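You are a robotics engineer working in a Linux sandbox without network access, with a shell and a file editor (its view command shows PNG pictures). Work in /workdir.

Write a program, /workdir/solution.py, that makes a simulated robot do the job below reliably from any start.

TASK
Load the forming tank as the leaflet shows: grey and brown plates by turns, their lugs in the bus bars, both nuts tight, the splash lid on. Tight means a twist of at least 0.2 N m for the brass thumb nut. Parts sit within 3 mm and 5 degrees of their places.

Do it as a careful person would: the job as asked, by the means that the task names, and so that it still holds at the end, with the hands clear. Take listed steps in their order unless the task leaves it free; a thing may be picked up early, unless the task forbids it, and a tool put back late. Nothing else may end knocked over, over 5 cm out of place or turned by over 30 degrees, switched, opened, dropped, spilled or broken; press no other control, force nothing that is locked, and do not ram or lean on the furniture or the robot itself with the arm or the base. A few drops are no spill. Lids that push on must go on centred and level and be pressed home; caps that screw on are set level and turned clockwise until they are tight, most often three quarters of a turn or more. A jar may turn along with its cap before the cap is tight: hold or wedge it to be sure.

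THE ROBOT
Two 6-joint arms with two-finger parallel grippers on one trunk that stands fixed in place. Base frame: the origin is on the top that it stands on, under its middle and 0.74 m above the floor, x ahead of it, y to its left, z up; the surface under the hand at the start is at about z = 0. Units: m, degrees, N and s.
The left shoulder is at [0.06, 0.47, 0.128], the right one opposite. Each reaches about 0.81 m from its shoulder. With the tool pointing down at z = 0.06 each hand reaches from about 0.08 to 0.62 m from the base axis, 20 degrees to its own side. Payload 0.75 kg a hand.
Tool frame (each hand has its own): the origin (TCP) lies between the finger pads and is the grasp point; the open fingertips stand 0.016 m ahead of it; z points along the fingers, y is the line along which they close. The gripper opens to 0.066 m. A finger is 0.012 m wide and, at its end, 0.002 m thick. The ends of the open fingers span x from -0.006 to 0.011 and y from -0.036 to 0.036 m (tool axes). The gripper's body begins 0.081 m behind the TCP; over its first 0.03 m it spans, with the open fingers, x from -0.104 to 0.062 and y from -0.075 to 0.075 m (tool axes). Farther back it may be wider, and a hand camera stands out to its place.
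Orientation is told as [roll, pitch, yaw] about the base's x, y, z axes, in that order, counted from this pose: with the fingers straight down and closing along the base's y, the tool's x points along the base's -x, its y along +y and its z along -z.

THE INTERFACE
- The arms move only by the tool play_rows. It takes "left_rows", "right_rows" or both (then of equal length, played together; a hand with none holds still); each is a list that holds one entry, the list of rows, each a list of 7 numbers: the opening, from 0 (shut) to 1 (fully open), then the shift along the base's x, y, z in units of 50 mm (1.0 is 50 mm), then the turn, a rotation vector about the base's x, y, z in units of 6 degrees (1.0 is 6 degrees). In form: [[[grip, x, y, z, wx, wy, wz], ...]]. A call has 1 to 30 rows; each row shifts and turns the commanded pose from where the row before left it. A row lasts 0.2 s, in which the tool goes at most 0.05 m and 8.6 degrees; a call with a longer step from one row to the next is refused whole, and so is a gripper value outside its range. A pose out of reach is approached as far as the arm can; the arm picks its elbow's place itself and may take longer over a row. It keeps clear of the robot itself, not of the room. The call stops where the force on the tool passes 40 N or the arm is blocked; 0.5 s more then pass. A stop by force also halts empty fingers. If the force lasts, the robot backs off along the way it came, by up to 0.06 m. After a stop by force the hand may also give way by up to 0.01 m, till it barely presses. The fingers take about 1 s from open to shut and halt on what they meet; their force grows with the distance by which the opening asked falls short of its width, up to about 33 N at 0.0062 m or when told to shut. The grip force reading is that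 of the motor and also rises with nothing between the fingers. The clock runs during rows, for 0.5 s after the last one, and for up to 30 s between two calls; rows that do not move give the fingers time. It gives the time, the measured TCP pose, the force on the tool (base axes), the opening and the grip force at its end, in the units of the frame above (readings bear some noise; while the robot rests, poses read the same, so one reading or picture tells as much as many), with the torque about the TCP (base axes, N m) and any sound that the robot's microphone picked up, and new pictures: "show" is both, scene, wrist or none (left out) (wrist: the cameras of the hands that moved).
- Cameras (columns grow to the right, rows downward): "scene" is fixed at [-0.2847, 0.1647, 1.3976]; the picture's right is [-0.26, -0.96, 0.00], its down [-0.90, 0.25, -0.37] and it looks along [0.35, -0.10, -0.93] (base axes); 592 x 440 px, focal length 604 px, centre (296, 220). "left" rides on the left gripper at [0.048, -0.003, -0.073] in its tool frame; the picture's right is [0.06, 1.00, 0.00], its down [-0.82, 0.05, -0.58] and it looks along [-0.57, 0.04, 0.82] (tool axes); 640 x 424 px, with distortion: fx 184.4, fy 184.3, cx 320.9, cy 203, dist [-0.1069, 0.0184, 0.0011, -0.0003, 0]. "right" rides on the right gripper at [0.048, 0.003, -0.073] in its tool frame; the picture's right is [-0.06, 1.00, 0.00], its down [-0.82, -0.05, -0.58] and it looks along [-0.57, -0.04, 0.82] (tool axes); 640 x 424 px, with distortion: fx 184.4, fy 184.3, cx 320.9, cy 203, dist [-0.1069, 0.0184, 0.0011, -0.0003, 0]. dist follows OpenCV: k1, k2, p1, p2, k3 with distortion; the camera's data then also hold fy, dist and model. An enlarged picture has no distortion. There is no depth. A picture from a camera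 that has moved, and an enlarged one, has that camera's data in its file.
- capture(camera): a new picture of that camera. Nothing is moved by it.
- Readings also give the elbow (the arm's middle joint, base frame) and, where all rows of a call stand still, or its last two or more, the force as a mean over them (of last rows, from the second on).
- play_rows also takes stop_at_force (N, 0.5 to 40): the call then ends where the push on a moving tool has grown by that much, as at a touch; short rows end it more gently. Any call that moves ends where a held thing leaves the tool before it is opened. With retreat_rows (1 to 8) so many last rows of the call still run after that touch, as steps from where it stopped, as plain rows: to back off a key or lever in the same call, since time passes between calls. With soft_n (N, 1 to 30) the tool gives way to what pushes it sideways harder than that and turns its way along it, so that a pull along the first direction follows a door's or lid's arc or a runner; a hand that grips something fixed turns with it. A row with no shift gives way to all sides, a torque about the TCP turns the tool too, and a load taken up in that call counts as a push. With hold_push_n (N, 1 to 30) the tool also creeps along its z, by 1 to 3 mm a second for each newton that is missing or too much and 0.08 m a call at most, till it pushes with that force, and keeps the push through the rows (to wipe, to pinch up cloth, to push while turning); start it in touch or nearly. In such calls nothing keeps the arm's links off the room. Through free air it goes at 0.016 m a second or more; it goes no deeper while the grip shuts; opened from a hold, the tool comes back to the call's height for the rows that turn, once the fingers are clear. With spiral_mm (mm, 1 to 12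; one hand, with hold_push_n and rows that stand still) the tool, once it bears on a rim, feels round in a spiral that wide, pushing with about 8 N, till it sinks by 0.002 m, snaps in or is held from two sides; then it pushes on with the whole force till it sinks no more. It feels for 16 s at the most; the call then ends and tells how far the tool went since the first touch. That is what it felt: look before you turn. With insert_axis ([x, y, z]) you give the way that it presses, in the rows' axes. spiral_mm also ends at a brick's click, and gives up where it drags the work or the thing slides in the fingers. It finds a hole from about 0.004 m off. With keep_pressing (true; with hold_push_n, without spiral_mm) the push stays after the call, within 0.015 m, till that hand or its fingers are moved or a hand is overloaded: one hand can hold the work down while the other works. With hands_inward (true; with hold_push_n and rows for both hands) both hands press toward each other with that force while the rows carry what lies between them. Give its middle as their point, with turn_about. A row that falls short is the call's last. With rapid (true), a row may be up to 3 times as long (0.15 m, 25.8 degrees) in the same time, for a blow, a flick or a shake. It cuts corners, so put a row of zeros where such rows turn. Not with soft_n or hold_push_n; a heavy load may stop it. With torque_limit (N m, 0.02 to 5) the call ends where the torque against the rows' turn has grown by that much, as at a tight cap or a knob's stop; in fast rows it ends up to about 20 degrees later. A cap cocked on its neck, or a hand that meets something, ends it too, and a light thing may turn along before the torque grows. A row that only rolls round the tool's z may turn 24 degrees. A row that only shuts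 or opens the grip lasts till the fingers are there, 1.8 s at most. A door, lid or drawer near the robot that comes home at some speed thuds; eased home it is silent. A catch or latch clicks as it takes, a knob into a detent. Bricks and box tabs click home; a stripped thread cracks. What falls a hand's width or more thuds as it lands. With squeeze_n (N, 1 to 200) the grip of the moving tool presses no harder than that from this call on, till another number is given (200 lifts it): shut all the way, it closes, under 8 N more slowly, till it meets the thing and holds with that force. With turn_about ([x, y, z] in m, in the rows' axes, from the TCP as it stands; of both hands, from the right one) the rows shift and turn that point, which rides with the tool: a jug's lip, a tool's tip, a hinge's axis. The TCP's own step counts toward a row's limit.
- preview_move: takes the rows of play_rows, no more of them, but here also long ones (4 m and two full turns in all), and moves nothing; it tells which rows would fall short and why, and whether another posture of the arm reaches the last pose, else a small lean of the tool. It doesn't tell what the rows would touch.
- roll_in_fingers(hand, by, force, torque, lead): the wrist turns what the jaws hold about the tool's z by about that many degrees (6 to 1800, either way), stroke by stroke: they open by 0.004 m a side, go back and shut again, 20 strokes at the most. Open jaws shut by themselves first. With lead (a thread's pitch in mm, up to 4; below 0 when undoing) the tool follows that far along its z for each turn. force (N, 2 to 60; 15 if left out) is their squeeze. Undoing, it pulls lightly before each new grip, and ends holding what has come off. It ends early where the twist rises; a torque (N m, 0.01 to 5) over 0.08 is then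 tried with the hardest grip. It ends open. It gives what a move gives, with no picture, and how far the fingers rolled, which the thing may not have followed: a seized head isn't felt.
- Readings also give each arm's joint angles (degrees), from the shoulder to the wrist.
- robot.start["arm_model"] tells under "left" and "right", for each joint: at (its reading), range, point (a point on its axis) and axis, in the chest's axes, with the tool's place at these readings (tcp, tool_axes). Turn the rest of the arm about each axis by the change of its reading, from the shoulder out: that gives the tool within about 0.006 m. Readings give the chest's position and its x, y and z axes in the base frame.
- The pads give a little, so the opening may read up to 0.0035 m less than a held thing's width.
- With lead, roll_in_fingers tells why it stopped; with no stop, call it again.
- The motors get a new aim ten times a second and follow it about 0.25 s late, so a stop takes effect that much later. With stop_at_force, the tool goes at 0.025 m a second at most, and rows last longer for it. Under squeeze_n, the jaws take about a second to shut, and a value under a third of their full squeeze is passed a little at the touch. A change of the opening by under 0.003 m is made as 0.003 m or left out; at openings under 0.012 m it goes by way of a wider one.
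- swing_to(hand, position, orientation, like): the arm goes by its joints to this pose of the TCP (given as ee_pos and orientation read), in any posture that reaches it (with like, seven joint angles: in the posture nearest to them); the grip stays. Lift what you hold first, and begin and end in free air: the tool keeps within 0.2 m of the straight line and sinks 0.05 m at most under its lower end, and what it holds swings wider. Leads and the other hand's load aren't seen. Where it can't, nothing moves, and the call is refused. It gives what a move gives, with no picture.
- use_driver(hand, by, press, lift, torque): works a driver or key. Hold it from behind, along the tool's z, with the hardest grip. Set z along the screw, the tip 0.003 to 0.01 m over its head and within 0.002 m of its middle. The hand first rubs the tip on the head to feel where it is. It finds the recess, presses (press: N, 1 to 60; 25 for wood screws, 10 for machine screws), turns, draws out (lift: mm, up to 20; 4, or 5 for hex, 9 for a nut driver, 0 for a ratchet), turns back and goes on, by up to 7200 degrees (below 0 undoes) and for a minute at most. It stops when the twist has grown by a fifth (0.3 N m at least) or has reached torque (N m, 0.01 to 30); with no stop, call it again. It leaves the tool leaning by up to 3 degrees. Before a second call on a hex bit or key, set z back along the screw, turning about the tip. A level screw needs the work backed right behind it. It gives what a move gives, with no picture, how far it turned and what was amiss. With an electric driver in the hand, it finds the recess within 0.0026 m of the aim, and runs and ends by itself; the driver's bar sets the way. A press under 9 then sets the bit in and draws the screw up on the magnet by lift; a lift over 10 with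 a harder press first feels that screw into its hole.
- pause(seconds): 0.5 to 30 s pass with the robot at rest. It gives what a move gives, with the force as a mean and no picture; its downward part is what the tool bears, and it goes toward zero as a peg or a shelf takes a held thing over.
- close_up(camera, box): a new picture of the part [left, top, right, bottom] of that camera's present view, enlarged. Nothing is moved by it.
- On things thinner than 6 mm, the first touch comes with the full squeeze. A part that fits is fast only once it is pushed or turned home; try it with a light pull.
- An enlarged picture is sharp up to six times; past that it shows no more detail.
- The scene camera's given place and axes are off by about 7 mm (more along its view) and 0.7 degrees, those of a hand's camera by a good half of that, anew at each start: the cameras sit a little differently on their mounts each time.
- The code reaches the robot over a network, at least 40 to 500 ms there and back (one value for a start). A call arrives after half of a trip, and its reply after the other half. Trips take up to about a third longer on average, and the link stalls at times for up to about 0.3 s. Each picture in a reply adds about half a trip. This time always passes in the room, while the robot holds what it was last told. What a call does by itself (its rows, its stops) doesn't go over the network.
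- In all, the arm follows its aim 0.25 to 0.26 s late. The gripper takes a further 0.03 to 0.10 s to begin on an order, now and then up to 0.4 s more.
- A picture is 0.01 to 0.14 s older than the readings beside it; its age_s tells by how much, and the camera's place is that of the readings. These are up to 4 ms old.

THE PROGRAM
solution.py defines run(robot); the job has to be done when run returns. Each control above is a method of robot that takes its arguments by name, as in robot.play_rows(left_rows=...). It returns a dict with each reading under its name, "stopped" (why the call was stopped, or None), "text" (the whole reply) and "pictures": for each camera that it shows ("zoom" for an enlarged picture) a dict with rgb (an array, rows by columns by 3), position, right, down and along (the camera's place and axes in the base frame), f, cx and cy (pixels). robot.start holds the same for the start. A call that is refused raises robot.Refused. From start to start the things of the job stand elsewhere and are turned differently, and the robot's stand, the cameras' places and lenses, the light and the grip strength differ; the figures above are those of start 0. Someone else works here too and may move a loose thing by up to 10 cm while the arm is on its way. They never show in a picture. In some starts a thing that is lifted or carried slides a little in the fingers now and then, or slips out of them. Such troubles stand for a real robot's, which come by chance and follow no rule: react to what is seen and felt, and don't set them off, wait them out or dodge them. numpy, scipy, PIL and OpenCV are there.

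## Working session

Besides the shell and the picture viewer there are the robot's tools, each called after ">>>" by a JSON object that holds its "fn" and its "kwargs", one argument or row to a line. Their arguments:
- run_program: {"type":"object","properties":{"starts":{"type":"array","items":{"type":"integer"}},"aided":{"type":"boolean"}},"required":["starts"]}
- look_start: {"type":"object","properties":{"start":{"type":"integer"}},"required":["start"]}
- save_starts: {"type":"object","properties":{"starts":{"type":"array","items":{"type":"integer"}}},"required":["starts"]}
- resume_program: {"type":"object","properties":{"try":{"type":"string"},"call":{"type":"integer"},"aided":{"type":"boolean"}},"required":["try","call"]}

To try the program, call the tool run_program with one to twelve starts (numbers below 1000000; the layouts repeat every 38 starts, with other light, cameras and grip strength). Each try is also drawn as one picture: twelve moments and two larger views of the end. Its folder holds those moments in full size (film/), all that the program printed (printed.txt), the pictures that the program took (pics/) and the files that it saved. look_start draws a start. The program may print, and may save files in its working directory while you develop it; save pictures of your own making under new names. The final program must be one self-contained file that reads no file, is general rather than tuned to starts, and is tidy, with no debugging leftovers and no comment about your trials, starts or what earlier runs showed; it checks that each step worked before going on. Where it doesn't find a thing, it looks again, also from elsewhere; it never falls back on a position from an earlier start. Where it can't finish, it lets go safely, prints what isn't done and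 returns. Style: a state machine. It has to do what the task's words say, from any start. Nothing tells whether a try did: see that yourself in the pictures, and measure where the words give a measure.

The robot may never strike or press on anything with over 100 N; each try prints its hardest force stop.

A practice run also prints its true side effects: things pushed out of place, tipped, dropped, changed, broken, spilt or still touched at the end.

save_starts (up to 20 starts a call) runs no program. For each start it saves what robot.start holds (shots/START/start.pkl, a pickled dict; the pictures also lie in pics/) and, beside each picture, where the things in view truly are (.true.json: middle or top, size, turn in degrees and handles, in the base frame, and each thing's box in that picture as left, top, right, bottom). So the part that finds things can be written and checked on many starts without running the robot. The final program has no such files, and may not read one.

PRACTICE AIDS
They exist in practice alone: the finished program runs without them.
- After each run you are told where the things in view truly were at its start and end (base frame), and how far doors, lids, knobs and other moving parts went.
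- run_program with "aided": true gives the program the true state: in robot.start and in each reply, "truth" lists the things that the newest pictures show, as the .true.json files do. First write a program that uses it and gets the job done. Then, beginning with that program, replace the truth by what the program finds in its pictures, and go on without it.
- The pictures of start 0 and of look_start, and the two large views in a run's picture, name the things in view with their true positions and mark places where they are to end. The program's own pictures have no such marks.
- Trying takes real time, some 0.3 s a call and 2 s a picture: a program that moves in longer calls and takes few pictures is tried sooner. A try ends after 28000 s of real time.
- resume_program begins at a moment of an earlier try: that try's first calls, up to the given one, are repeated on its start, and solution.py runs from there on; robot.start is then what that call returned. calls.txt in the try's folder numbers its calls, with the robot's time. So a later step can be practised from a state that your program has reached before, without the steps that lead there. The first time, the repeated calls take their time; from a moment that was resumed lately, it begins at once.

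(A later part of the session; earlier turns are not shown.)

```bash
cd /workdir && cat p2.py
```

```text
# ---------------------------------------------------------------- the parts, the tank and the hand

SLOT_PITCH, RACK_PITCH = 16 * MM, 34 * MM
TANK_FLOOR, TANK_RIM, LUG_TOP, STUD_TOP, PEDESTAL_TOP = 8 * MM, 92 * MM, 112 * MM, 130 * MM, 103 * MM
RACK_FLOOR, RACK_RIM = 6 * MM, 34 * MM
BAR_TOP, BLOCK_TOP, LID_SEAT, NUT_TOP = 119 * MM, 99 * MM, 91 * MM, 134 * MM
ABOVE_ALL = 146 * MM
POST_X, POST_Y = 27 * MM, 91 * MM
RACKS = {'grey': (pose((-5 * MM, 260 * MM, 0)), 5), 'brown': (pose((-5 * MM, -250 * MM, 0)), 4)}


def tank_shape():
    solids = [box(-56.2, 56.2, -120, 120, 0, 6)]
    for s in (-1, 1):
        solids += [box(s * 39.8, s * 45, -76, 76, 6, 91), box(-45, 45, s * 76, s * 103.8, 6, 91),
                   box(-18, 18, s * 82.5, s * 104, 91, 99.2)]
        for y in range(-72, 73, 16):
            solids.append(np.vstack([box(s * 32, s * 39.8, y - 6.15, y + 6.15, 6, 87.1),
                                     box(s * 32, s * 39.8, y - 3.25, y + 3.25, 6, 92)]))
        for t in (-1, 1):
            solids.append(box(s * 27 - 8.9, s * 27 + 8.9, t * 78, t * 104, 91, 102))
            solids.append(post(s * 27, t * 91, [(4, 102), (4, 129), (3, 130)] if s == t
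                               else [(4, 102), (4, 115), (2, 120)]))
    return Shape(solids)


def rack_shape(slots):
    half = (slots - 1) * 17
    solids = [box(-45, 45, -half - 26, half + 26, 0, 3.6)]
    solids += [box(s * 38.8, s * 42.5, -half - 14, half + 14, 3.6, 34) for s in (-1, 1)]
    ys = [-half - 14, *(y + d for y in range(-half, half + 1, 34) for d in (-3, 3)), half + 14]
    return Shape(solids + [box(-38.8, 38.8, a, b, 3.6, 33.5) for a, b in zip(ys[::2], ys[1::2])])


def finger_edges(width):
    """The straight edges of both fingers that a hand's own camera sees, in the tool's frame."""
    lines = [((-.5, 0, 16), (7.5, 0, 16)), ((-2.2, .15, 14), (-23.5, 6.2, -45)), ((8.9, 2.5, 14), (13.6, 13.2, -10))]
    marks = [((np.array(line) + (0, width / MM / 2, 0)) * (1, s, 1), (1, 0, 0)) for line in lines for s in (-1, 1)]
    return Shape(marks=marks, spacing=1.2)


def hand_shape(width, camera=False, spacing=None):
    """Fingers, rail, wrist and the block behind it, in the tool's frame; the camera only where asked for."""
    finger = [np.vstack([box(-1.5, 8.5, 0, 2, 16, 16), box(-23.5, 20.5, 6, 29, -45, -45)]),
              np.vstack([box(-23, 25, 5, 29, -41, -41), box(-25, 35, 6, 30, -85, -49)])]
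    fingers = [(part + (0, width / MM / 2, 0)) * (1, s, 1) for part in finger for s in (-1, 1)]
    body = [box(-30, 25, -76, 76, -110, -80 if camera else -74), box(-32, 32, -32, 32, -200, -110), box(-104, -30, -24, 24, -145, -85)]
    return Shape(fingers + body + [box(25, 62, -12, 12, -92, -66)] * camera, spacing=spacing)


TANK = tank_shape()
FIXTURES = sum((rack_shape(slots).at(T) for T, slots in RACKS.values()), TANK)
LUG = Shape([box(21.3, 32.7, -1.5, 1.5, 80, 104)], spacing=1.5)
PLATE_BODY = Shape([box(-38, 38, -1.5, 1.5, 0, 80)], spacing=1.5)
PLATE = PLATE_BODY + LUG
BAR = Shape([box(-103, -80, -8, 8, 0, 16), box(-80, 80, -8, 8, 0, 16), box(80, 103, -8, 8, 0, 16)],
            [(line, (0, 0, 1)) for x in (-91, 91) for line in ring(x, 0, 16, 4.8)], spacing=2)
NUT = Shape([post(0, 0, [(12.8, 4), (12.8, 15)], 24), post(0, 0, [(8.5, 0), (8.5, 4)], 16)],
            [(line, (0, 0, 1)) for line in ring(0, 0, 15, 4.3)], spacing=1.5)
LID = Shape([box(-81, 81, -16.5, 16.5, 0, 4), box(-19.4, 19.4, -5.8, 5.8, 4, 39.7)], spacing=2)
HAND = hand_shape(40 * MM, camera=True, spacing=12)
LEAFLET = Shape([np.vstack([box(-210, 210, -96, 96, 0, 0), box(-210, 210, -52, -50, 265, 265)])])
ROBOT = Shape([post(0, 0, [(46, 0), (46, 40), (35, 90)]), post(0, 0, [(30, 90), (30, 400)])]
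              + [post(60, y, [(118, 0), (118, 15), (88, 80), (88, 170)]) for y in (-470, 470)], spacing=None)


# ---------------------------------------------------------------- colours

TINTS = {'blue': (115, 22, .2), 'red': (-8, 14, .6), 'green': (-126, 20, .36), 'brass': (-67, 12, .5)}


def tint(rgb):
    """Red and blue against green, as logarithms: much the same in light and shade."""
    log = np.log(cv2.GaussianBlur(rgb.astype(np.float32), (0, 0), .8) + 8)
    return log[..., [0, 2]] - log[..., 1:2]


def table_tint(rgb):
    t = tint(rgb)
    blueness = t[..., 1] - t[..., 0]
    return np.median(t[(blueness > .08) & (blueness < .6) & (t[..., 1] > .02) & (rgb[..., 1] > 70)], 0)


class Plan:
    """What a view shows of a level plane, seen from straight above."""
    CELL = 2 * MM

    def __init__(self, view, table, z, reach=.5):
        steps = np.arange(-reach, reach, self.CELL)
        x, y = np.meshgrid(view.T[0, 3] + steps, view.T[1, 3] + steps)
        self.points = np.stack([x, y, np.full_like(x, z)], -1)
        self.uv = view.project(self.points).astype(np.float32)
        self.seen = view.shows(self.points, 1) & (self.sample(view.rgb).max(-1) > 45)
        self.tint = self.sample(tint(view.rgb)) - table

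    def sample(self, image):
        return cv2.remap(image, self.uv, None, cv2.INTER_LINEAR)

    def mask(self, colour):
        hue, tolerance, least = TINTS[colour]
        red, blue = self.tint[..., 0], self.tint[..., 1]
        near = np.abs(wrap(np.degrees(np.arctan2(blue, red)) - hue)) < tolerance
        return (near & (np.hypot(red, blue) > least) & self.seen).astype(np.uint8)

    def tank(self):
        """The tank's pose, as its four coloured pedestals tell it."""
        shares = {side: cv2.blur(self.mask(colour).astype(np.float32), (8, 11))
                  for side, colour in ((1, 'blue'), (-1, 'red'))}
        found = []
        for yaw in range(-30, 31, 2):
            total = 0
            for side, share in shares.items():
                for y, weight in ((-POST_Y, 1), (0, -2), (POST_Y, 1)):
                    dx, dy, _ = np.round(turn(yaw) @ (side * POST_X, y, 0) / self.CELL).astype(int)
                    total = total + weight * np.roll(share, (-dy, -dx), (0, 1))
            i = np.unravel_index(total.argmax(), total.shape)
            found.append((total[i], pose(self.points[i] * (1, 1, 0), turn(yaw))))
        return max(found, key=lambda f: f[0])[1]

    def blobs(self, colour):
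        """(pose, length, width, share of bare table round it) for each patch of a colour."""
        mask = cv2.morphologyEx(self.mask(colour), cv2.MORPH_CLOSE, np.ones((3, 3)))
        bare = np.linalg.norm(self.tint, axis=-1) < .1
        found = []
        for contour in cv2.findContours(mask, cv2.RETR_EXTERNAL, cv2.CHAIN_APPROX_SIMPLE)[0]:
            if cv2.contourArea(contour) < 25:
                continue
            centre, (a, b), yaw = cv2.minAreaRect(contour)
            around = np.zeros_like(mask)
            cv2.drawContours(around, [contour], 0, 1, 16)
            cv2.drawContours(around, [contour], 0, 0, 6)
            around = (around > 0) & (mask == 0) & self.seen
            T = pose((*(self.points[0, 0, :2] + np.array(centre) * self.CELL), 0), turn(yaw + 90 * (b > a)))
            found.append((T, max(a, b) * self.CELL, min(a, b) * self.CELL, bare[around].sum() / max(around.sum(), 1)))
        return found


# ---------------------------------------------------------------- the arms

DOWN = np.diag([-1.0, 1.0, -1.0])
UPPER_ARM, FOREARM, WRIST_TO_TCP = np.array([.0595, 0, .3]), .3, .2
FULL_OPENING = 66 * MM
PINCH = np.array([0, 0, 12]) * MM


def hand_pose(p, yaw=0.0, pitch=0.0, roll=0.0):
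    return pose(p, turn(yaw, pitch, roll) @ DOWN)


def forward(side, q):
    """The tool's pose in the base frame for six joint angles; side is 1 for the left arm, -1 for the right."""
    R = turn(-side * q[0], q[1])
    p = (.06, side * .47, .128) + R @ UPPER_ARM
    R = R @ turn(0, q[2])
    p = p + FOREARM * R[:, 2]
    R = R @ turn(-side * q[3], q[4]) @ turn(-side * q[5])
    return pose(p + WRIST_TO_TCP * R[:, 2], R)


def backward(side, T):
    """Joint angles for a pose; one that is too far away is met as nearly as a slightly bent elbow allows."""
    w = T[:3, 3] - WRIST_TO_TCP * T[:3, 2] - (.06, side * .47, .128)
    upper, crook = np.linalg.norm(UPPER_ARM), np.arctan2(UPPER_ARM[0], UPPER_ARM[2])
    bend = np.arccos(np.clip((w @ w - upper ** 2 - FOREARM ** 2) / (2 * upper * FOREARM), -1, .96))
    lean = np.arctan2(np.hypot(*w[:2]), w[2]) - np.arctan2(FOREARM * np.sin(bend), upper + FOREARM * np.cos(bend))
    waist, shoulder, elbow = np.degrees([np.arctan2(w[1], w[0]), lean - crook, bend + crook])
    M = turn(waist, shoulder + elbow).T @ T[:3, :3]
    wrist = np.degrees([np.arctan2(M[1, 2], M[0, 2]), np.arccos(np.clip(M[2, 2], -1, 1)), np.arctan2(M[2, 1], -M[2, 0])])
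    return np.array([-side * waist, shoulder, elbow, -side * wrist[0], wrist[1], -side * wrist[2]])


class Calibration:
    """A running estimate of the tank's place (x, y, yaw) and of each joint's reading error."""
    JOINT_DOUBT = [2, 2, 2, 3, 3, 3]

    def __init__(self):
        self.x = np.zeros(15)
        self.P = np.diag([500.0, 500, 10] + self.JOINT_DOUBT * 2) ** 2

    def forget(self, side):
        joints, none = self.JOINT_DOUBT, [0] * 6
        self.P = self.P + np.diag([5, 5, 1] + (joints + none if side > 0 else none + joints)) ** 2

    def station(self, x=None):
        x = self.x if x is None else x
        return pose((x[0] * MM, x[1] * MM, 0), turn(x[2]))

    def errors(self, side, x=None):
        return (self.x if x is None else x)[3:9] if side > 0 else (self.x if x is None else x)[9:]

    def tool(self, side, q, x=None):
        return inv(self.station(x)) @ forward(side, q + self.errors(side, x))

    def slopes(self, side, q):
        T = self.tool(side, q)
        return np.array([gap(self.tool(side, q, self.x + d), T) / UNIT for d in np.eye(15) * .01]).T / .01

    def doubt(self, side, q):
        H = self.slopes(side, q)
        return np.sqrt(np.diag(H @ self.P @ H.T))

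    def learn(self, side, q, tool, spread):
        before = self.x
        for _ in range(2):
            H = self.slopes(side, q)
            noise = np.diag(spread ** 2 + np.array([1.2] * 3 + [.35] * 3) ** 2)
            K = self.P @ H.T @ np.linalg.inv(H @ self.P @ H.T + noise)
            self.x = before + K @ (gap(tool, self.tool(side, q)) / UNIT + H @ (self.x - before))
        self.P = self.P - K @ H @ self.P + np.diag([0] * 3 + [.02] * 12) ** 2


class Arm:
    """One arm, moved by the true pose of its tool.

    Friction lets each joint trail its aim, so the aim is kept ahead of the wanted angle in the joint's way
    of travel (`lead`, from -1 to 1), on top of the steady sag.
    """
    LOWEST, HIGHEST = (-170, -100, 33, -170, 5, -168), (170, 67, 165, 170, 122, 168)
    MAST_DISTANCE = .09

    def __init__(self, robot, name, calibration):
        self.robot, self.name, self.calibration = robot, name, calibration
        self.side = 1 if name == 'left' else -1
        self.read(robot.start)
        self.opening = self.width
        self.fix, self.lead = np.zeros(6), np.zeros(6)
        self.aim = self.aim_for(self.q)
        self.wide = View(robot.start['pictures'][name])
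        self.mount = inv(forward(self.side, self.q)) @ self.wide.given
        self.table = None

    def read(self, reply):
        self.q = np.delete(reply[self.name + '_joint angles'], 2)
        self.width = reply[self.name + '_grip_width']
        self.force = np.array(reply[self.name + '_wrist_force'])
        self.torque = reply[self.name + '_moment'][2]

    @property
    def tool(self):
        return nudged(self.calibration.tool(self.side, self.q), self.fix)

    def found_at(self, tool, spread):
        self.calibration.learn(self.side, self.q, tool, spread)
        self.fix = gap(tool, self.calibration.tool(self.side, self.q))

    def joints(self, T):
        return backward(self.side, self.calibration.station() @ nudged(T, -self.fix)) - self.calibration.errors(self.side)

    def reaches(self, *poses):
        q = np.array([self.joints(T) for T in poses])
        shoulder = np.array([.06, self.side * .47])
        for T in poses:
            out = apply(self.calibration.station() @ T, (0, 0, -WRIST_TO_TCP))[:2] - shoulder
            if np.linalg.norm(shoulder + out * np.clip(-shoulder @ out / (out @ out), 0, 1)) < self.MAST_DISTANCE:
                return False
        return bool(((q > self.LOWEST) & (q < self.HIGHEST)).all())

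    def aim_for(self, q):
        upper, fore = np.sin(np.radians([q[1] + 11, q[1] + q[2]]))
        sag = np.array([0, -.9 * upper - .7 * fore, -.6 * fore, 0, 0, 0])
        friction = np.array([.07, .1 + .4 * (upper + fore), .45, .12, .2, .15])
        return forward(self.side, q + sag + self.lead * friction)

    def way(self, poses, step):
        """Joint angles row by row along straight lines through the poses, resting a row at each."""
        def spell(T):
            q, (yaw, pitch, roll) = self.joints(T), angles(T[:3, :3] @ DOWN)
            unwound = self.side * (q[5] - q[0])
            return np.r_[T[:3, 3], unwound + wrap(yaw - unwound), pitch, roll]

        corners, rows = [spell(T) for T in (self.tool, *poses)], []
        for a, b in zip(corners, corners[1:]):
            n = int(np.ceil(max(np.linalg.norm((b - a)[:3]) / step, np.linalg.norm((b - a)[3:]) / 7.5, 1)))
            rows += [self.joints(hand_pose(c[:3], *c[3:])) for c in np.linspace(a, b, n + 1)[1:]]
            rows.append(rows[-1])
        return rows

    def play(self, rows, **options):
        for first in range(0, len(rows), 30):
            reply = self.robot.play_rows(**{self.name + '_rows': [rows[first:first + 30]]}, **options)
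            self.read(reply)
            if reply['stopped']:
                self.aim, self.lead = forward(self.side, self.q), np.zeros(6)
                break
            if 'out of reach' in reply['text']:
                self.aim = self.aim_for(self.q)
        return reply

    def row(self, step=np.zeros(6)):
        return [min(self.opening / FULL_OPENING, 1.0), *map(float, np.r_[step[:3] / .05, step[3:] / 6])]

    def go(self, *poses, step=.04, touching=False, **options):
        """Move through the poses; False if the move was stopped."""
        rows, last = [], self.q
        for q in self.way(poses, step):
            self.lead = np.clip(self.lead + (q - last) / .1, -1, 1)
            aim = self.aim_for(np.minimum(q, (175, 69, 175, 175, 124, 175)))
            change = gap(aim, self.aim)
            n = int(max(np.linalg.norm(change[:3]) / .049, np.linalg.norm(change[3:]) / 8.5)) + 1
            rows += [self.row(change / n)] * n
            self.aim, last = aim, q
        if self.play(rows, **options)['stopped']:
            return False
        if not touching:
            lag = gap(self.aim_for(self.q), self.aim)
            self.aim = nudged(self.aim, lag * (.6 if np.linalg.norm(lag[:3]) < 8 * MM else 1))
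        return True

    def settle(self, T, within=(1.5, 1.5, 3), point=(0, 0, 0), tilt=1.0, tries=4):
        """Nudge the tool until a point on it is within so many mm of where pose T puts it."""
        for attempt in range(tries + 1):
            miss = apply(self.tool, point) - apply(T, point)
            if (abs(miss) < np.array(within) * MM).all() and abs(gap(self.tool, T)[3:]).max() < tilt:
                return True
            if attempt < tries:
                self.go(T, step=.01)
        return False

    def roll(self, angle, rate=22.0, **options):
        """Turn the wrist alone about the tool's z, so many degrees a row; False if that was stopped."""
        n = int(np.ceil(abs(angle) / rate))
        step = np.r_[0, 0, 0, self.aim[:3, 2] * angle / n]
        self.aim = nudged(self.aim, step * n)
        return not self.play([self.row(step)] * n, **options)['stopped']

    def grip(self, opening, **options):
        self.opening = opening
        self.play([self.row()] * 2, **options)

    def view(self, points=None):
        """A new picture from the hand's camera: all of it, or enlarged to the part that holds the points."""
        self.wide.T = self.tool @ self.mount
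        if points is None:
            view = View(self.robot.capture(camera=self.name)['pictures'][self.name])
        else:
            C = apply(inv(self.wide.T), points)
            C[:, 2] = np.maximum(C[:, 2], np.hypot(C[:, 0], C[:, 1]) / 2)
            uv = self.wide.project(apply(self.wide.T, C)).clip(0, self.wide.size)
            half = self.wide.size * np.clip((np.ptp(uv, axis=0) / self.wide.size).max() / 2, .09, .5)
            middle = ((uv.min(0) + uv.max(0)) / 2).clip(half, self.wide.size - half)
            frame = [int(v) for v in (*(middle - half), *(middle + half))]
            view = View(self.robot.close_up(camera=self.name, box=frame)['pictures']['zoom'])
        view.T = self.wide.T
        return view
```

```bash
cd /workdir && sed -n 1,380p p3.py
```

```text
# ---------------------------------------------------------------- the parts and their places

THREAD_PITCH, STROKE, TIGHT = 1.25 * MM, 280, .35
FOOT_RADIUS = .125
PATIENCE = 8
TRIAL_SHIFTS = np.array([(0, 0), (0, 0), (0, 1.5), (0, -1.5), (1.2, 0), (-1.2, 0), (0, 3), (0, -3)]) * MM
LOOKOUTS = (0, .29, -90), (0, .42, -90), (-.12, .25, -120), (.06, .33, -20), (-.03, .1, 0), (.1, .45, 0), (-.1, .3, 0)


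class Trouble(Exception):
    """A step did not work."""


class Place:
    """Where a part goes: its pose there, and the heights at which it has to pass a narrow opening."""

    def __init__(self, name, colour, T, mouths):
        self.name, self.colour, self.T, self.mouths = name, colour, T, mouths
        self.done = False


def leaflet_places():
    """In the leaflet's order. Slots count from the left; grey lugs go to the blue side, brown ones to the red."""
    places = [Place(f'{colour} plate in slot {slot}', colour, pose((0, (5 - slot) * SLOT_PITCH, TANK_FLOOR), turn(yaw)),
                    [TANK_RIM])
              for colour, yaw, slots in (('grey', 0, (9, 7, 5, 3, 1)), ('brown', 180, (2, 4, 6, 8))) for slot in slots]
    sides = ('blue', 1), ('red', -1)
    places += [Place(f'{colour} bar', colour, pose((s * POST_X, 0, PEDESTAL_TOP), turn(90)), [STUD_TOP])
               for colour, s in sides]
    places += [Place(f'nut on the {colour} bar', 'brass', pose((s * POST_X, s * POST_Y, BAR_TOP)), [STUD_TOP])
               for colour, s in sides]
    return places + [Place('splash lid', 'green', pose((0, 0, LID_SEAT), turn(90)), [NUT_TOP, BLOCK_TOP])]


class Part:
    """A part has the pose T while it rests (None if that is not known), and in_hand while an arm holds it.

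    Each kind is pinched across its own y axis. It gives, in mm: its thickness there, the fingers' opening to
    take it and to let it go, and how closely it has to be lined up along the tank's x and y.
    """
    turns = (0, 180)
    rest = 0

    def __init__(self, colour, shape, T=None):
        self.colour, self.shape, self.T = colour, shape, T
        self.name = f'{colour} {type(self).__name__.lower()}'
        self.holder = self.in_hand = None
        self.loose = T is None
        self.seated = False

    def pose(self):
        return self.holder.tool @ self.in_hand if self.holder else self.T

    def bounds(self, margin):
        points = self.shape.edges[:, 0]
        return box(*np.c_[points.min(0) - margin, points.max(0) + margin].ravel())

    def goal(self, place, yaw):
        return place.T

    def carrying_height(self):
        return ABOVE_ALL

    def is_held(self):
        return max(.7, self.thickness - 4.5) < self.holder.width / MM < self.thickness + 2.5


class Plate(Part):
    thickness, taking, leaving, within, askew = 3, 14, 8, (1, 1.6), 1.2
    play, turns = (2, 1, 2.5, 1.2, 2.5, 1), (0,)

    def carrying_height(self):
        return LUG_TOP + 10 * MM if in_tank(self.T) else ABOVE_ALL

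    def grips(self, arm):
        """(cost, the hand's yaw and tilt, the pinch's offset from the goal in mm) for each way to hold it."""
        return [(.3 * tilt + .1 * ahead + (height - 68), 0, tilt, (ahead + 3, 0, height))
                for tilt in (0, 10, 20, 28, 36) for ahead in (0, 8, 16) for height in (68, 73)]


class Bar(Part):
    thickness, taking, leaving, within, askew = 16, 40, 28, (.8, .8), .6
    play, length, width, top = (3, 1, 2.5, .3, 2, .7), 206, 16, 16

    def grips(self, arm):
        return [(.2 * tilt + .3 * aside, -90 * arm.side, tilt, (0, arm.side * aside, 8 + tilt / 12))
                for tilt in (0, 10, 20, 28) for aside in (0, 20, 40)]


class Nut(Part):
    thickness, taking, leaving, within, askew = 25, 44, 36, (.8, .8), 1.5
    play, length, width, top = (2, 1, 2, .5, 1.5, .1), 26, 26, 13
    turns = range(0, 360, 30)
    rest = 7.5 * MM

    def goal(self, place, yaw):
        return place.T @ pose(R=turn(yaw))

    def grips(self, arm):
        return [(.5 * tilt + .05 * abs(swing), swing - 60 * arm.side, tilt, (0, 0, 9.5))
                for tilt in (0, 15, 25, 33, 40) for swing in (0, -30, 30)]


class Lid(Part):
    thickness, taking, leaving, within, askew = 12, 32, 20, (1, .8), 1
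    play, length, width, top = (3, 1, 2.5, .7, 2, .7), 162, 33, 4

    def grips(self, arm):
        return [(.2 * tilt + .5 * (height - 26), -90 * arm.side, tilt, (0, 0, height))
                for tilt in (0, 10, 20, 28) for height in (26, 31, 35)]


class Move:
    """An arm takes a part to its goal at a place. grasp is the tool's pose on the part, once that is turned by spin."""

    def __init__(self, cost, arm, part, place, goal, grasp, spin):
        self.cost, self.arm, self.part, self.place = cost, arm, part, place
        self.goal, self.grasp, self.spin = goal, grasp, spin
        self.opening, self.trials, self.retries = part.taking, 0, 0


# ---------------------------------------------------------------- the job

class Job:
    def __init__(self, robot):
        self.robot = robot
        self.calibration = Calibration()
        self.arms = [Arm(robot, name, self.calibration) for name in ('left', 'right')]
        self.parts = [Bar('blue', BAR), Bar('red', BAR), Lid('green', LID), Nut('brass', NUT), Nut('brass', NUT)]
        self.parts += [Plate(colour, PLATE_BODY, T) for colour in RACKS for T in rack_slots(colour)]
        self.uncounted = list(RACKS)
        self.places = leaflet_places()
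        self.leaflet = self.move = None
        self.failed_picks, self.troubles = [], []

    # ------------------------------------------------------------ seeing

    def other(self, arm):
        return self.arms[arm is self.arms[0]]

    def scenery(self, without=None, loose=True):
        resting = [p for p in self.parts
                   if p.T is not None and not p.holder and p is not without and (loose or not p.loose)]
        return sum((p.shape.at(p.T) for p in resting), FIXTURES)

    def hands(self):
        return sum((hand_shape(arm.width).at(arm.tool).grown(1 * MM) for arm in self.arms), Shape())

    def look(self, arm, points=None, without=None):
        """Take a picture, and correct the hand's pose by the fixtures in it."""
        view = arm.view(points)
        view.hands = self.hands()
        view.screen = sum((p.shape.at(p.pose()).grown(1.5 * MM) for p in self.parts if p.holder), view.hands)
        pivot, scenery = pose(arm.tool[:3, 3]), self.scenery(without, loose=False)
        doubt = self.calibration.doubt(arm.side, arm.q) + (1, 1, 1.5, .3, .3, .3)
        fit = Fit([view], scenery, pivot, doubt, inv(pivot))
        if fit.score < .5 and fit.count > 200:
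            afresh = Fit([view], scenery, pivot, (8, 8, 8, 2, 2, 2), inv(pivot), search=8000)
            if afresh.score > max(.5, fit.score + .07) and afresh.count > 200:
                print('The hand is found afresh', arm.name, round(fit.score, 2), round(afresh.score, 2), (afresh.x / UNIT).round(1))  #D
                self.calibration.forget(arm.side)
                fit = afresh
        if fit.score > .4:
            arm.found_at(inv(fit.T) @ arm.tool, fit.spread)
            view.T = arm.tool @ arm.mount
        return view

    def measure(self, part, views, sigma, about=(0, 0, 0), T=None):
        for view in views:
            view.screen = self.scenery(part) + view.hands
        T = part.pose() if T is None else T
        return Fit(views, part.shape, T @ pose(about), sigma, inv(pose(about)))

    def spot(self, colour, view, arm):
        """Note where the view shows the loose parts of a colour, and return those that it shows."""
        parts = [p for p in self.parts if p.colour == colour and p.loose and not p.holder]
        fits = []
        for part in parts[:1]:
            for T, length, width, bare in Plan(view, arm.table, part.top * MM).blobs(colour):
                missing = part.length - length / MM
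                if bare > .4 and -25 < missing < .55 * part.length and width / MM < part.width + 25:
                    view.screen = FIXTURES + view.hands
                    ends = np.linspace(-missing / 2, missing / 2, max(1, int(missing / 12) + 1)) * (missing > 12)
                    fits.append(max((Fit([view], part.shape, T @ pose((x * MM, 0, 0)), (6, 4, 3, .7, .7, 2.5))
                                     for x in ends), key=lambda f: f.score))
        seen = []
        for fit in sorted((f for f in fits if f.score > .5), key=lambda f: -f.score)[:len(parts)]:
            part = min((p for p in parts if p not in seen),
                       key=lambda p: .04 if p.T is None else np.linalg.norm(gap(p.T, fit.T)[:2]))
            part.T = fit.T
            seen.append(part)
        return seen

    def watch(self, part, region):
        """Measure with both hands' cameras how a part sits in the fingers."""
        arm = part.holder
        self.feel(part)
        views = [self.look(arm, region), self.look(self.other(arm), region)]
        about, T = apply(inv(part.in_hand), PINCH), arm.tool @ pinched(part.in_hand)
        fit = self.measure(part, views, part.play, about, T)
        for k in (3.5, 10):
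            if k < 5 or fit.score < .6:
                slid = self.measure(part, views, np.multiply(part.play, (k, 1, k / 1.5, 1, min(k, 6), 1)), about, T)
                if slid.score > fit.score + .04:
                    print('SLID', k, round(fit.score, 2), round(slid.score, 2), (slid.x / UNIT).round(1))  #D
                    fit = slid
        if fit.score < .35:
            raise Trouble(f'the {part.name} is not seen in the hand')
        part.in_hand = inv(arm.tool) @ fit.T

    def lug_evidence(self, plate, views):
        """Above zero if the views show a plate's lug on its +x side, below zero if on the other."""
        evidence = 0
        for view in views:
            view.screen = self.scenery(plate) + view.hands
            T = Fit([view], PLATE_BODY, plate.T, (.7, 1.5, .5, 1.5, .5, .7)).T
            here, there = [Fit([view], LUG, T @ pose(R=turn(yaw)), (.4, .8, .4, .3, .2, .2), search=100) for yaw in (0, 180)]
            evidence += here.score - there.score
        return evidence

    def survey(self, part, sigma):
        """Measure with both hands' cameras how a part rests in the tank."""
        region = apply(part.T, part.bounds(25 * MM))
        views = [self.look(arm, region, without=part) for arm in self.arms]
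        fit = self.measure(part, views, sigma)
        if isinstance(part, Plate): print('lug', round(self.lug_evidence(part, views), 2))  #D
        if isinstance(part, Plate) and self.lug_evidence(part, views) < 0:
            fit.score = 0
        return fit

    def plates_in_rack(self, colour, arm):
        """(score, plate) for each slot of a rack; the loose parts that show on the way are noted too."""
        views = []
        for y in (.36, .29):
            self.travel(arm, hand_pose((0, arm.side * y, .2), -90 * arm.side))
            view = self.look(arm)
            for loose in TINTS:
                self.spot(loose, view, arm)
            views.append(self.look(arm, apply(RACKS[colour][0], box(-50, 50, -90, 90, 0, 115) * MM)))
        others = [p for p in self.parts if p.colour != colour or p.seated]
        plates = [Plate(colour, PLATE_BODY, T) for T in rack_slots(colour)]
        self.parts = others + plates
        for plate in plates:
            plate.T = self.measure(plate, views, (.7, 1, .5, 2, .5, .7)).T
        for plate in plates:
            evidence = self.lug_evidence(plate, views)
            print(colour, round(evidence, 2))  #D
            plate.T, plate.shape = plate.T @ pose(R=turn(180 * (evidence < 0))), PLATE
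        found = [(self.measure(plate, views, (.7, 1, .5, 1, .5, .7)).score, plate) for plate in plates]
        self.parts = others
        return found

    def plates_in_tank(self, colour):
        """(score, plate) for each slot of the tank that was free, with the lug on the likelier side."""
        views = [self.look(arm, box(-50, 50, -90, 90, 60, 130) * MM) for arm in self.arms]
        found = []
        for place in self.places:
            if place.colour in RACKS and not self.occupant(place):
                plate = Plate(colour, PLATE)
                fit = max((self.measure(plate, views, (1, 1, 3, 1, 2, 1), T=place.T @ pose(R=turn(yaw))) for yaw in (0, 180)),
                          key=lambda f: f.score)
                plate.T, plate.loose, plate.seated = fit.T, False, place.colour == colour and is_home(fit.T, place.T)
                found.append((fit.score, plate))
        return found

    # ------------------------------------------------------------ planning

    def next_place(self):
        return next((p for p in self.places if not p.done), None)

    def occupant(self, place):
        return next((p for p in self.parts if p.colour == place.colour and p.T is not None
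                     and np.linalg.norm(gap(p.T, place.T)[:2]) < SLOT_PITCH / 2), None)

    def crowding(self, load, poses):
        """A cost that grows as the hand and its load come near the leaflet or the robot's body."""
        walls = self.leaflet + ROBOT.at(inv(self.calibration.station()))
        return sum(max(0, 30 - walls.distance(load.at(T)) / MM) ** 2 / 20 for T in poses)

    def pick_cost(self, arm, pick, lifted):
        strain = max(0, 50 - arm.joints(lifted)[2]) * .3 + max(0, abs(arm.joints(pick)[5]) - 60) * .02
        failures = sum(by is arm and np.abs(gap(T, pick) / UNIT).max() < 12 for by, T in self.failed_picks)
        return strain + self.crowding(HAND, [pick]) + 15 * failures

    def headroom(self, part, T, grasp, opening):
        """How far above its pose T the part must stay for the hand to keep clear of the things around."""
        around, hand = self.scenery(part), hand_shape(opening * MM, camera=True)
        for lift in np.arange(0, 40, 2) * MM:
            if hand.at(shifted(T @ grasp, z=lift)).distance(around) > 1.5 * MM:
                break
        return lift

    @staticmethod
    def way_in(part, place, goal, arm):
        """The part's poses from the clear air down to the place's first opening."""
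        near = at_height(goal, place.mouths[0] + 10 * MM)
        if not isinstance(part, Plate):
            return [at_height(near, ABOVE_ALL), near]
        over = at_height(near, LUG_TOP + 10 * MM)
        gate = shifted(over, y=arm.side * 66 * MM - over[1, 3], z=ABOVE_ALL - over[2, 3])
        return [over, near] if in_tank(part.T) else [gate, over, near]

    def plan(self, part, place, arms=None):
        """The best Move that takes the part from where it rests to the place, or None."""
        moves = []
        for arm in arms or self.arms:
            for cost, yaw, tilt, offset in part.grips(arm):
                goal, hand = part.goal(place, yaw), hand_pose((0, 0, 0), yaw, -tilt)
                grasp = inv(goal) @ shifted(hand, *(goal[:3, 3] + np.array(offset) * MM - apply(hand, PINCH)))
                way = [T @ grasp for T in self.way_in(part, place, goal, arm)]
                if not arm.reaches(goal @ grasp, *way):
                    continue
                strain = max(0, 50 - arm.joints(way[-1])[2]) * .3
                for spin in part.turns:
                    T = part.T @ pose(R=turn(spin))
                    pick, lifted = T @ grasp, at_height(T, part.carrying_height()) @ grasp
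                    if arm.reaches(pick, lifted):
                        total = cost + strain + self.pick_cost(arm, pick, lifted)
                        moves.append(Move(total, arm, part, place, goal, grasp, spin))
        best = None
        for move in sorted(moves, key=lambda m: m.cost):
            if best and move.cost >= best.cost:
                break
            for move.opening in [part.taking] * (not in_tank(part.T)) + [part.leaving + 2]:
                taking = self.headroom(part, part.T @ pose(R=turn(move.spin)), move.grasp, move.opening)
                if not taking:
                    break
                move.cost += 2
            leaving = self.headroom(part, move.goal, move.grasp, part.leaving)
            squeeze = (3 * taking + (.4 if isinstance(part, Plate) else 3) * leaving) / MM
            move.cost += squeeze
            if squeeze < 30 and move.cost < (best.cost if best else 120):
                best = move
        return best

    def plan_relay(self, part, place):
        """A Move to a free slot from which the other arm can take the plate on."""
        options, start = [], part.T
        for via in self.places:
            if via.colour == place.colour and via is not place and not self.occupant(via):
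                first = self.plan(part, via)
                part.T = via.T
                second = first and self.plan(part, place, [self.other(first.arm)])
                part.T = start
                if second:
                    options.append((first.cost + second.cost, first))
        return min(options, key=lambda o: o[0])[1] if options else None

    # ------------------------------------------------------------ moving

    def travel(self, arm, *poses, height=ABOVE_ALL):
        """Rise clear of everything, cross to above the first pose and go on through the poses."""
        held = [p for p in self.parts if p.holder is arm]
        load = sum((p.shape.at(p.in_hand) for p in held), HAND)
        rise, cross = [shifted(T, z=max(0, height - apply(T, load.edges[:, 0])[:, 2].min())) for T in (arm.tool, poses[0])]
        open_air = (-.04, arm.side * .2), (.03, arm.side * .32)
        detours = [[]] + [[pose((*xy, T[2, 3]), T[:3, :3]) for T in (rise, cross)] for xy in open_air]
        detour = min(detours, key=lambda via: 5 * len(via) + self.crowding(
            load, [self.calibration.tool(arm.side, q) for q in arm.way([rise, *via, cross], .04)]))
        if detour: print('detour', detour[0][:3, 3])  #D
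        way = [rise, *detour, cross, *poses]
        way = [T for T, before in zip(way, [arm.tool] + way) if np.abs(gap(T, before) / UNIT).max() > 3]
        if way and not arm.go(*way):
            for part in held:
                self.feel(part)
            raise Trouble(f'the {arm.name} arm was stopped on its way')

    def stand_by(self, arm, post=None):
        post = hand_pose((0, arm.side * .29, .2), -90 * arm.side) if post is None else post
        if np.abs(gap(arm.tool, post) / UNIT).max() > 20:
            self.travel(arm, post)
        if arm.opening < FULL_OPENING:
            arm.grip(FULL_OPENING)

    def line_up(self, part, goal):
        """Bring the held part to a pose by sight."""
        arm, within = part.holder, np.array([*part.within, 3])
        region = apply(goal, part.bounds(25 * MM))
```

```bash
cd /workdir && sed -n 381,725p p3.py
```

```text
        for attempt in range(7):
            self.watch(part, region)
            miss = gap(part.pose(), goal) / UNIT
            print('miss', miss.round(1))  #D
            leeway = 1 + max(0, attempt - 3) / 4
            if (abs(miss[:3]) < leeway * within).all() and abs(miss[3:]).max() < leeway * part.askew:
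                return
            arm.settle(goal @ inv(part.in_hand), within * .7, part.in_hand[:3, 3], part.askew * .7)
        raise Trouble(f'the {part.name} cannot be lined up')

    @staticmethod
    def lower(part, goal, z):
        part.holder.go(at_height(goal, z) @ inv(part.in_hand), step=.007, touching=True)
        print('lower', round(z / MM), (gap(part.pose(), at_height(goal, z)) / UNIT).round(1), part.holder.force)  #D

    def enter(self, move, mouth):
        """Pass the held part through a narrow opening, and see that it went in. Later trials aim a little aside."""
        part = move.part
        for _ in range(4):
            goal = shifted(move.goal, *TRIAL_SHIFTS[move.trials % len(TRIAL_SHIFTS)])
            self.line_up(part, at_height(goal, mouth + 5 * MM))
            self.lower(part, goal, mouth - 11 * MM)
            self.watch(part, apply(part.pose(), part.bounds(25 * MM)))
            miss = gap(part.pose(), at_height(move.goal, mouth)) / UNIT
            depth = mouth - apply(part.pose(), part.bounds(0)[::2])[:, 2].max()
            print('entered', miss.round(1), round(-depth / MM, 1))  #D
            if depth > min(4.5 * MM, (mouth - goal[2, 3] - part.rest) / 2) and abs(miss[:2]).max() < 4:
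                return
            move.trials += 1
            move.arm.go(shifted(move.arm.tool, z=mouth + 6 * MM - part.pose()[2, 3]), step=.01)
        raise Trouble(f'the {part.name} does not go in')

    def draw_out(self, part):
        """Slide a part from under the overhanging foot of an arm."""
        points = apply(part.T, part.shape.edges[:, 0])[:, :2]
        for foot in apply(inv(self.calibration.station()), [(.06, .47, 0), (.06, -.47, 0)])[:, :2]:
            nearest = min(points - foot, key=np.linalg.norm)
            reach = np.linalg.norm(nearest)
            if reach < FOOT_RADIUS:
                part.T = shifted(part.T, *nearest * (FOOT_RADIUS / reach - 1), 2 * MM)
                part.holder.go(part.T @ inv(part.in_hand), step=.01, touching=True)

    # ------------------------------------------------------------ states: each returns the next one

    def find_tank(self):
        """Find the tank and the leaflet, and with them how far off each arm's readings are."""
        x, y = ((.29, .15), (.24, .12), (.33, .22))[self.setbacks() % 3]
        for arm in self.arms:
            arm.go(at_height(arm.tool, .3), inv(self.calibration.station()) @ hand_pose((x, arm.side * y, .3)))
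        views = [arm.view() for arm in self.arms]
        for arm, view in zip(self.arms, views):
            view.T = arm.tool @ arm.mount
            arm.table = table_tint(view.rgb)
            arm.mount = inv(Fit([view], finger_edges(arm.width), arm.tool, (3.5, 3.5, 3.5, .3, .3, .3)).T) @ view.T
            view.T, view.screen = arm.tool @ arm.mount, self.hands()
            tank, top = Plan(view, arm.table, PEDESTAL_TOP).tank(), pose((0, 0, PEDESTAL_TOP))
            fit = Fit([view], self.scenery(), tank @ top, (6, 10, 15, 4, 4, 3), inv(top), search=30000)
            if fit.score < .5:
                raise Trouble(f'the {arm.name} hand does not see the tank')
            arm.found_at(inv(fit.T) @ arm.tool, fit.spread)
            view.T = arm.tool @ arm.mount
            view.screen = FIXTURES + hand_shape(arm.width).at(arm.tool).grown(2 * MM)
        fit = Fit(views, LEAFLET, pose((.25, 0, 0), turn(90)), (80, 40, 2, .5, .5, 10), search=20000)
        print('leaflet', np.round(fit.scores, 2), (fit.T[:3, 3] / MM).round(), angles(fit.T[:3, :3]).round())  #D
        self.leaflet = LEAFLET.at(fit.T).grown(5 * MM) if fit.score > .3 else Shape()
        return self.choose

    def count_plates(self):
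        """Find all plates of a colour that are not yet seated, and which way their lugs stand."""
        colour = self.uncounted[0]
        arm = self.arms[colour == 'brown']
        self.stand_by(self.other(arm))
        found = self.plates_in_rack(colour, arm) + (self.plates_in_tank(colour) if self.move else [])
        wanted = RACKS[colour][1] - sum(p.colour == colour for p in self.parts)
        print('The count' if self.move else 'count', colour, wanted, np.round([score for score, _ in found], 2))  #D
        plates = [plate for score, plate in sorted(found, key=lambda f: -f[0])[:wanted] if score > .55]
        self.parts += plates
        if len(plates) < wanted:
            raise Trouble(f'a {colour} plate is missing')
        self.uncounted.remove(colour)
        return self.choose

    def choose(self):
        """Decide what to do next, and with which arm and grip."""
        place = self.next_place()
        if place is None:
            return self.finish
        if self.uncounted:
            return self.count_plates
        there = self.occupant(place)
        if there and there.seated:
            place.done = not isinstance(there, Nut)
            return self.choose if place.done else self.tighten
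        taken = [self.occupant(p) for p in self.places if p.done]
        parts = [p for p in self.parts if p.colour == place.colour and p not in taken and p.T is not None]
        if not parts:
            return self.search
        parts = [there] if there else parts
        moves = [m for m in (self.plan(p, place) for p in parts) if m]
        moves = moves or [m for m in (self.plan_relay(p, place) for p in parts[:2]) if m]
        if not moves:
            raise Trouble(f'no grip leads to the {place.name}')
        self.move = m = min(moves, key=lambda m: m.cost)
        print('MOVE', m.arm.name, m.part.name, '->', m.place.name, round(m.cost, 1), angles((m.goal @ m.grasp)[:3, :3] @ DOWN).round(), m.spin, m.opening)  #D
        return self.fetch

    def search(self):
        """Look over the table from one lookout after another for the part that is due, and last at its place."""
        place = self.next_place()
        colour = place.colour
        for x, y, yaw in LOOKOUTS:
            for arm in self.arms[::1 if colour == 'blue' else -1]:
                post = hand_pose((x, arm.side * y, .22), arm.side * yaw)
                if arm.reaches(post):
                    self.stand_by(self.other(arm))
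                    self.stand_by(arm, post)
                    if self.spot(colour, self.look(arm), arm):
                        return self.choose
        for arm in self.arms:
            self.stand_by(arm)
        part = next(p for p in self.parts if p.colour == colour and p.T is None)
        part.T = shifted(place.T, z=part.rest)
        fit = self.survey(part, (2, 2, 8, 2, 3, 2))
        if fit.score < .65:
            self.lose(part, 'is not found')
        part.T, part.loose, part.seated = fit.T, False, is_home(fit.T, part.T)
        return self.choose

    def fetch(self):
        """Look at the part once more from close above, and grip it."""
        arm, part, grasp = self.move.arm, self.move.part, self.move.grasp
        self.stand_by(self.other(arm))
        expected = part.T @ pose(R=turn(self.move.spin))
        arm.opening = max(self.move.opening, 40 * part.loose) * MM
        self.travel(arm, shifted(expected @ grasp, z=48 * MM))
        if part.loose:
            for _ in range(4):
                before = part.T
                if part not in self.spot(part.colour, self.look(arm), arm):
                    self.lose(part, 'is gone from where it lay')
                if np.linalg.norm(gap(part.T, before)[:2]) < 4 * MM:
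                    break
            turned = wrap(gap(part.T, expected)[5], 180) * (not isinstance(part, Nut))
            if np.linalg.norm(gap(part.T, expected)[:2]) > 15 * MM or abs(turned) > 10:
                print('MOVED', (gap(part.T, expected) / UNIT).round(1))  #D
                raise Trouble(f'the {part.name} has moved')
        else:
            view = self.look(arm, apply(part.T, part.bounds(0) + box(-10, 10, -70, 70, 0, 0) * MM))
            fit = self.measure(part, [view], (.7, 1, .5, 1.5, .5, .7))
            if fit.score > .5:
                part.T = fit.T
        period = 360 / len(part.turns) if not isinstance(part, Nut) else 1
        yaw = angles(expected[:3, :3])[0]
        yaw += wrap(angles(part.T[:3, :3])[0] - yaw, period)
        pinch = apply(grasp, PINCH)
        part.T = part.T @ pose(R=turn(yaw - angles(part.T[:3, :3])[0]))
        pick = pose(apply(part.T, pinch), turn(yaw)) @ pose(-pinch) @ grasp
        arm.opening = self.move.opening * MM
        self.failed_picks.append((arm, pick))
        arm.settle(shifted(pick, z=22 * MM), (2, 2, 6), PINCH, 2)
        if not (arm.go(shifted(pick, z=2 * MM), step=.012) and arm.tool[2, 3] < pick[2, 3] + 9 * MM):
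            raise Trouble(f'the fingers do not get down to the {part.name}')
        arm.settle(pick, (1.5, 1.5, 1.8), PINCH, 1.5)
        arm.grip(0, squeeze_n=200)
        print('grip', arm.width, (gap(arm.tool, pick) / UNIT).round(1))  #D
        part.in_hand, part.holder, part.seated = pinched(inv(arm.tool) @ part.T), arm, False
        if not part.is_held():
            self.lose(part, 'was missed by the fingers')
        self.failed_picks.pop()
        self.draw_out(part)
        return self.carry

    def carry(self):
        arm, part, place = self.move.arm, self.move.part, self.move.place
        way = [T @ inv(part.in_hand) for T in self.way_in(part, place, self.move.goal, arm)]
        height = part.carrying_height()
        free = height if in_tank(part.T) else 50 * MM
        if part.pose()[2, 3] < free and not arm.go(at_height(part.pose(), free) @ inv(part.in_hand), step=.015, touching=True):
            self.feel(part)
            raise Trouble(f'the {part.name} does not come up')
        self.travel(arm, *way, height=height)
        return self.insert

    def insert(self):
        part, goal = self.move.part, self.move.goal
        if isinstance(part, (Bar, Lid)):
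            watcher = self.other(self.move.arm)
            self.stand_by(watcher, hand_pose((goal[0, 3] + .03, watcher.side * .22, .24)))
        for mouth in self.move.place.mouths:
            self.enter(self.move, mouth)
        if isinstance(part, Plate):
            self.lower(part, goal, goal[2, 3] + self.headroom(part, goal, inv(part.in_hand), part.leaving) - 1 * MM)
        self.feel(part)
        return self.release

    def release(self):
        arm, part = self.move.arm, self.move.part
        arm.grip(part.leaving * MM)
        part.holder, part.T, part.loose = None, shifted(self.move.goal, z=part.rest), False
        arm.go(shifted(arm.tool, z=40 * MM), step=.015, touching=True)
        arm.opening = FULL_OPENING
        self.travel(arm, shifted(arm.tool, z=10 * MM))
        return self.check

    def check(self):
        part = self.move.part
        fit = self.survey(part, (1, 1, 4, 1, 2, 1))
        print('CHECK', np.round(fit.scores, 2), (gap(fit.T, part.T) / UNIT).round(1))  #D
        if fit.score < .4:
            self.lose(part, 'is not seen at its place')
        part.seated = is_home(fit.T, part.T)
        if not part.seated:
            part.T = fit.T
            raise Trouble(f'the {part.name} has not gone home')
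        return self.choose

    def tighten(self):
        """Run the nut down its stud in strokes of the wrist, then twist it tight with the full grip."""
        place = self.next_place()
        nut, arm = self.occupant(place), self.arms[bool(place.T[1, 3] < 0)]
        self.stand_by(self.other(arm))
        yaw = STROKE / 2 - arm.side * arm.joints(hand_pose(place.T[:3, 3]))[0]

        def grasp():
            return hand_pose((*place.T[:2, 3], nut.T[2, 3] + 21.5 * MM), yaw)

        def height():
            fit = self.survey(nut, (.5, .5, 3, 1, 1, .1))
            print('nut', np.round(fit.scores, 2), (gap(fit.T, place.T) / UNIT).round(1))  #D
            if fit.score < .35:
                raise Trouble('the nut is not seen on its stud')
            nut.T = at_height(place.T, fit.T[2, 3])
            return nut.T[2, 3] - place.T[2, 3]

        arm.opening = nut.leaving * MM
        self.travel(arm, shifted(grasp(), z=20 * MM))
        height()
        for stroke in range(16):
            arm.settle(grasp(), (1.2, 1.2, 2), PINCH, 1.5)
            arm.grip(0, squeeze_n=10)
            free = arm.roll(STROKE, torque_limit=.1)
            print('stroke', free, arm.width, arm.torque, arm.q[5])  #D
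            arm.grip(nut.leaving * MM, squeeze_n=200)
            arm.roll(-STROKE / 2 + arm.side * arm.q[5])
            nut.T = shifted(nut.T, z=-free * THREAD_PITCH * STROKE / 360)
            if (not free or stroke % 3 == 2) and height() < 1.5 * MM and not free:
                break
        else:
            raise Trouble('the nut does not run down')
        arm.settle(grasp(), (1.2, 1.2, 2), PINCH, 1.5)
        arm.grip(0)
        for _ in range(25):
            arm.roll(3)
            print('twist', arm.width, arm.torque, arm.q[5])  #D
            place.done = abs(arm.torque) >= TIGHT
            if place.done:
                break
        arm.grip(nut.leaving * MM)
        arm.go(shifted(arm.tool, z=30 * MM), step=.015, touching=True)
        if not place.done:
            raise Trouble('the nut does not get tight')
        return self.choose

    def recover(self):
        """After a trouble, try again with a part that is still held; otherwise get the hands clear and plan anew."""
        move, tired = self.move, self.setbacks() >= PATIENCE
        if move and move.part.holder:
            self.feel(move.part)
            move.retries += 1
            return self.put_back if tired or move.part.loose and move.retries > 1 else self.carry
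        if not self.leaflet:
            return None if tired else self.find_tank
        for arm in self.arms[::move.arm.side if move else 1]:
            if move and arm.opening < move.part.leaving * MM:
                arm.grip(move.part.leaving * MM)
            self.stand_by(arm)
        return None if tired else self.choose

    def put_back(self):
        """Set the held part down where it was taken from."""
        arm, part = self.move.arm, self.move.part
        above = at_height(part.T, (self.move.place.mouths[0] if in_tank(part.T) else RACK_RIM) + 5 * MM) @ inv(part.in_hand)
        self.travel(arm, above)
        arm.settle(above, (.8, .8, 3), part.in_hand[:3, 3])
        arm.go(part.T @ inv(part.in_hand), step=.007, touching=True)
        arm.grip(self.move.opening * MM)
        part.holder = None
        return self.recover

    def finish(self):
        for arm in self.arms:
            self.stand_by(arm)

    # ------------------------------------------------------------ troubles

    def lose(self, part, why):
        """Forget where a part is, so that it will be looked for."""
        part.holder, part.T, part.loose, part.seated = None, None, True, False
        if isinstance(part, Plate):
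            self.uncounted.append(part.colour)
        raise Trouble(f'the {part.name} {why}')

    def feel(self, part):
        if not part.is_held():
            self.lose(part, 'has slipped from the fingers')

    def setbacks(self):
        return self.troubles.count(self.next_place())

    def run(self, state=None):
        state = state or self.find_tank
        while state:
            try:
                state = state()
            except (Trouble, self.robot.Refused) as trouble:
                print('Trouble:', trouble)
                self.troubles.append(self.next_place())
                state = self.recover if self.setbacks() < PATIENCE + 3 else None
        left = [place.name for place in self.places if not place.done]
        print('Not done: ' + ', '.join(left) if left else 'The tank is loaded.')


def is_home(T, goal):
    miss = abs(gap(T, goal) / UNIT)
    return miss[:3].max() < 2.8 and miss[3:].max() < 2.5


def rack_slots(colour):
    rack, slots = RACKS[colour]
    return [rack @ pose((0, (k - (slots - 1) / 2) * RACK_PITCH, RACK_FLOOR)) for k in range(slots)]


def in_tank(T):
    return abs(T[0, 3]) < .05 and abs(T[1, 3]) < .11


def pinched(in_hand):
    """A part's pose in the hand once the fingers have drawn it flat into their middle."""
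    normal = in_hand[:3, 1] * np.sign(in_hand[1, 1])
    T = pose(PINCH) @ twist(np.r_[0, 0, 0, np.degrees(np.cross(normal, (0, 1, 0)))]) @ pose(-PINCH) @ in_hand
    return shifted(T, y=-T[1, 3])


def run(robot):
    Job(robot).run()
```

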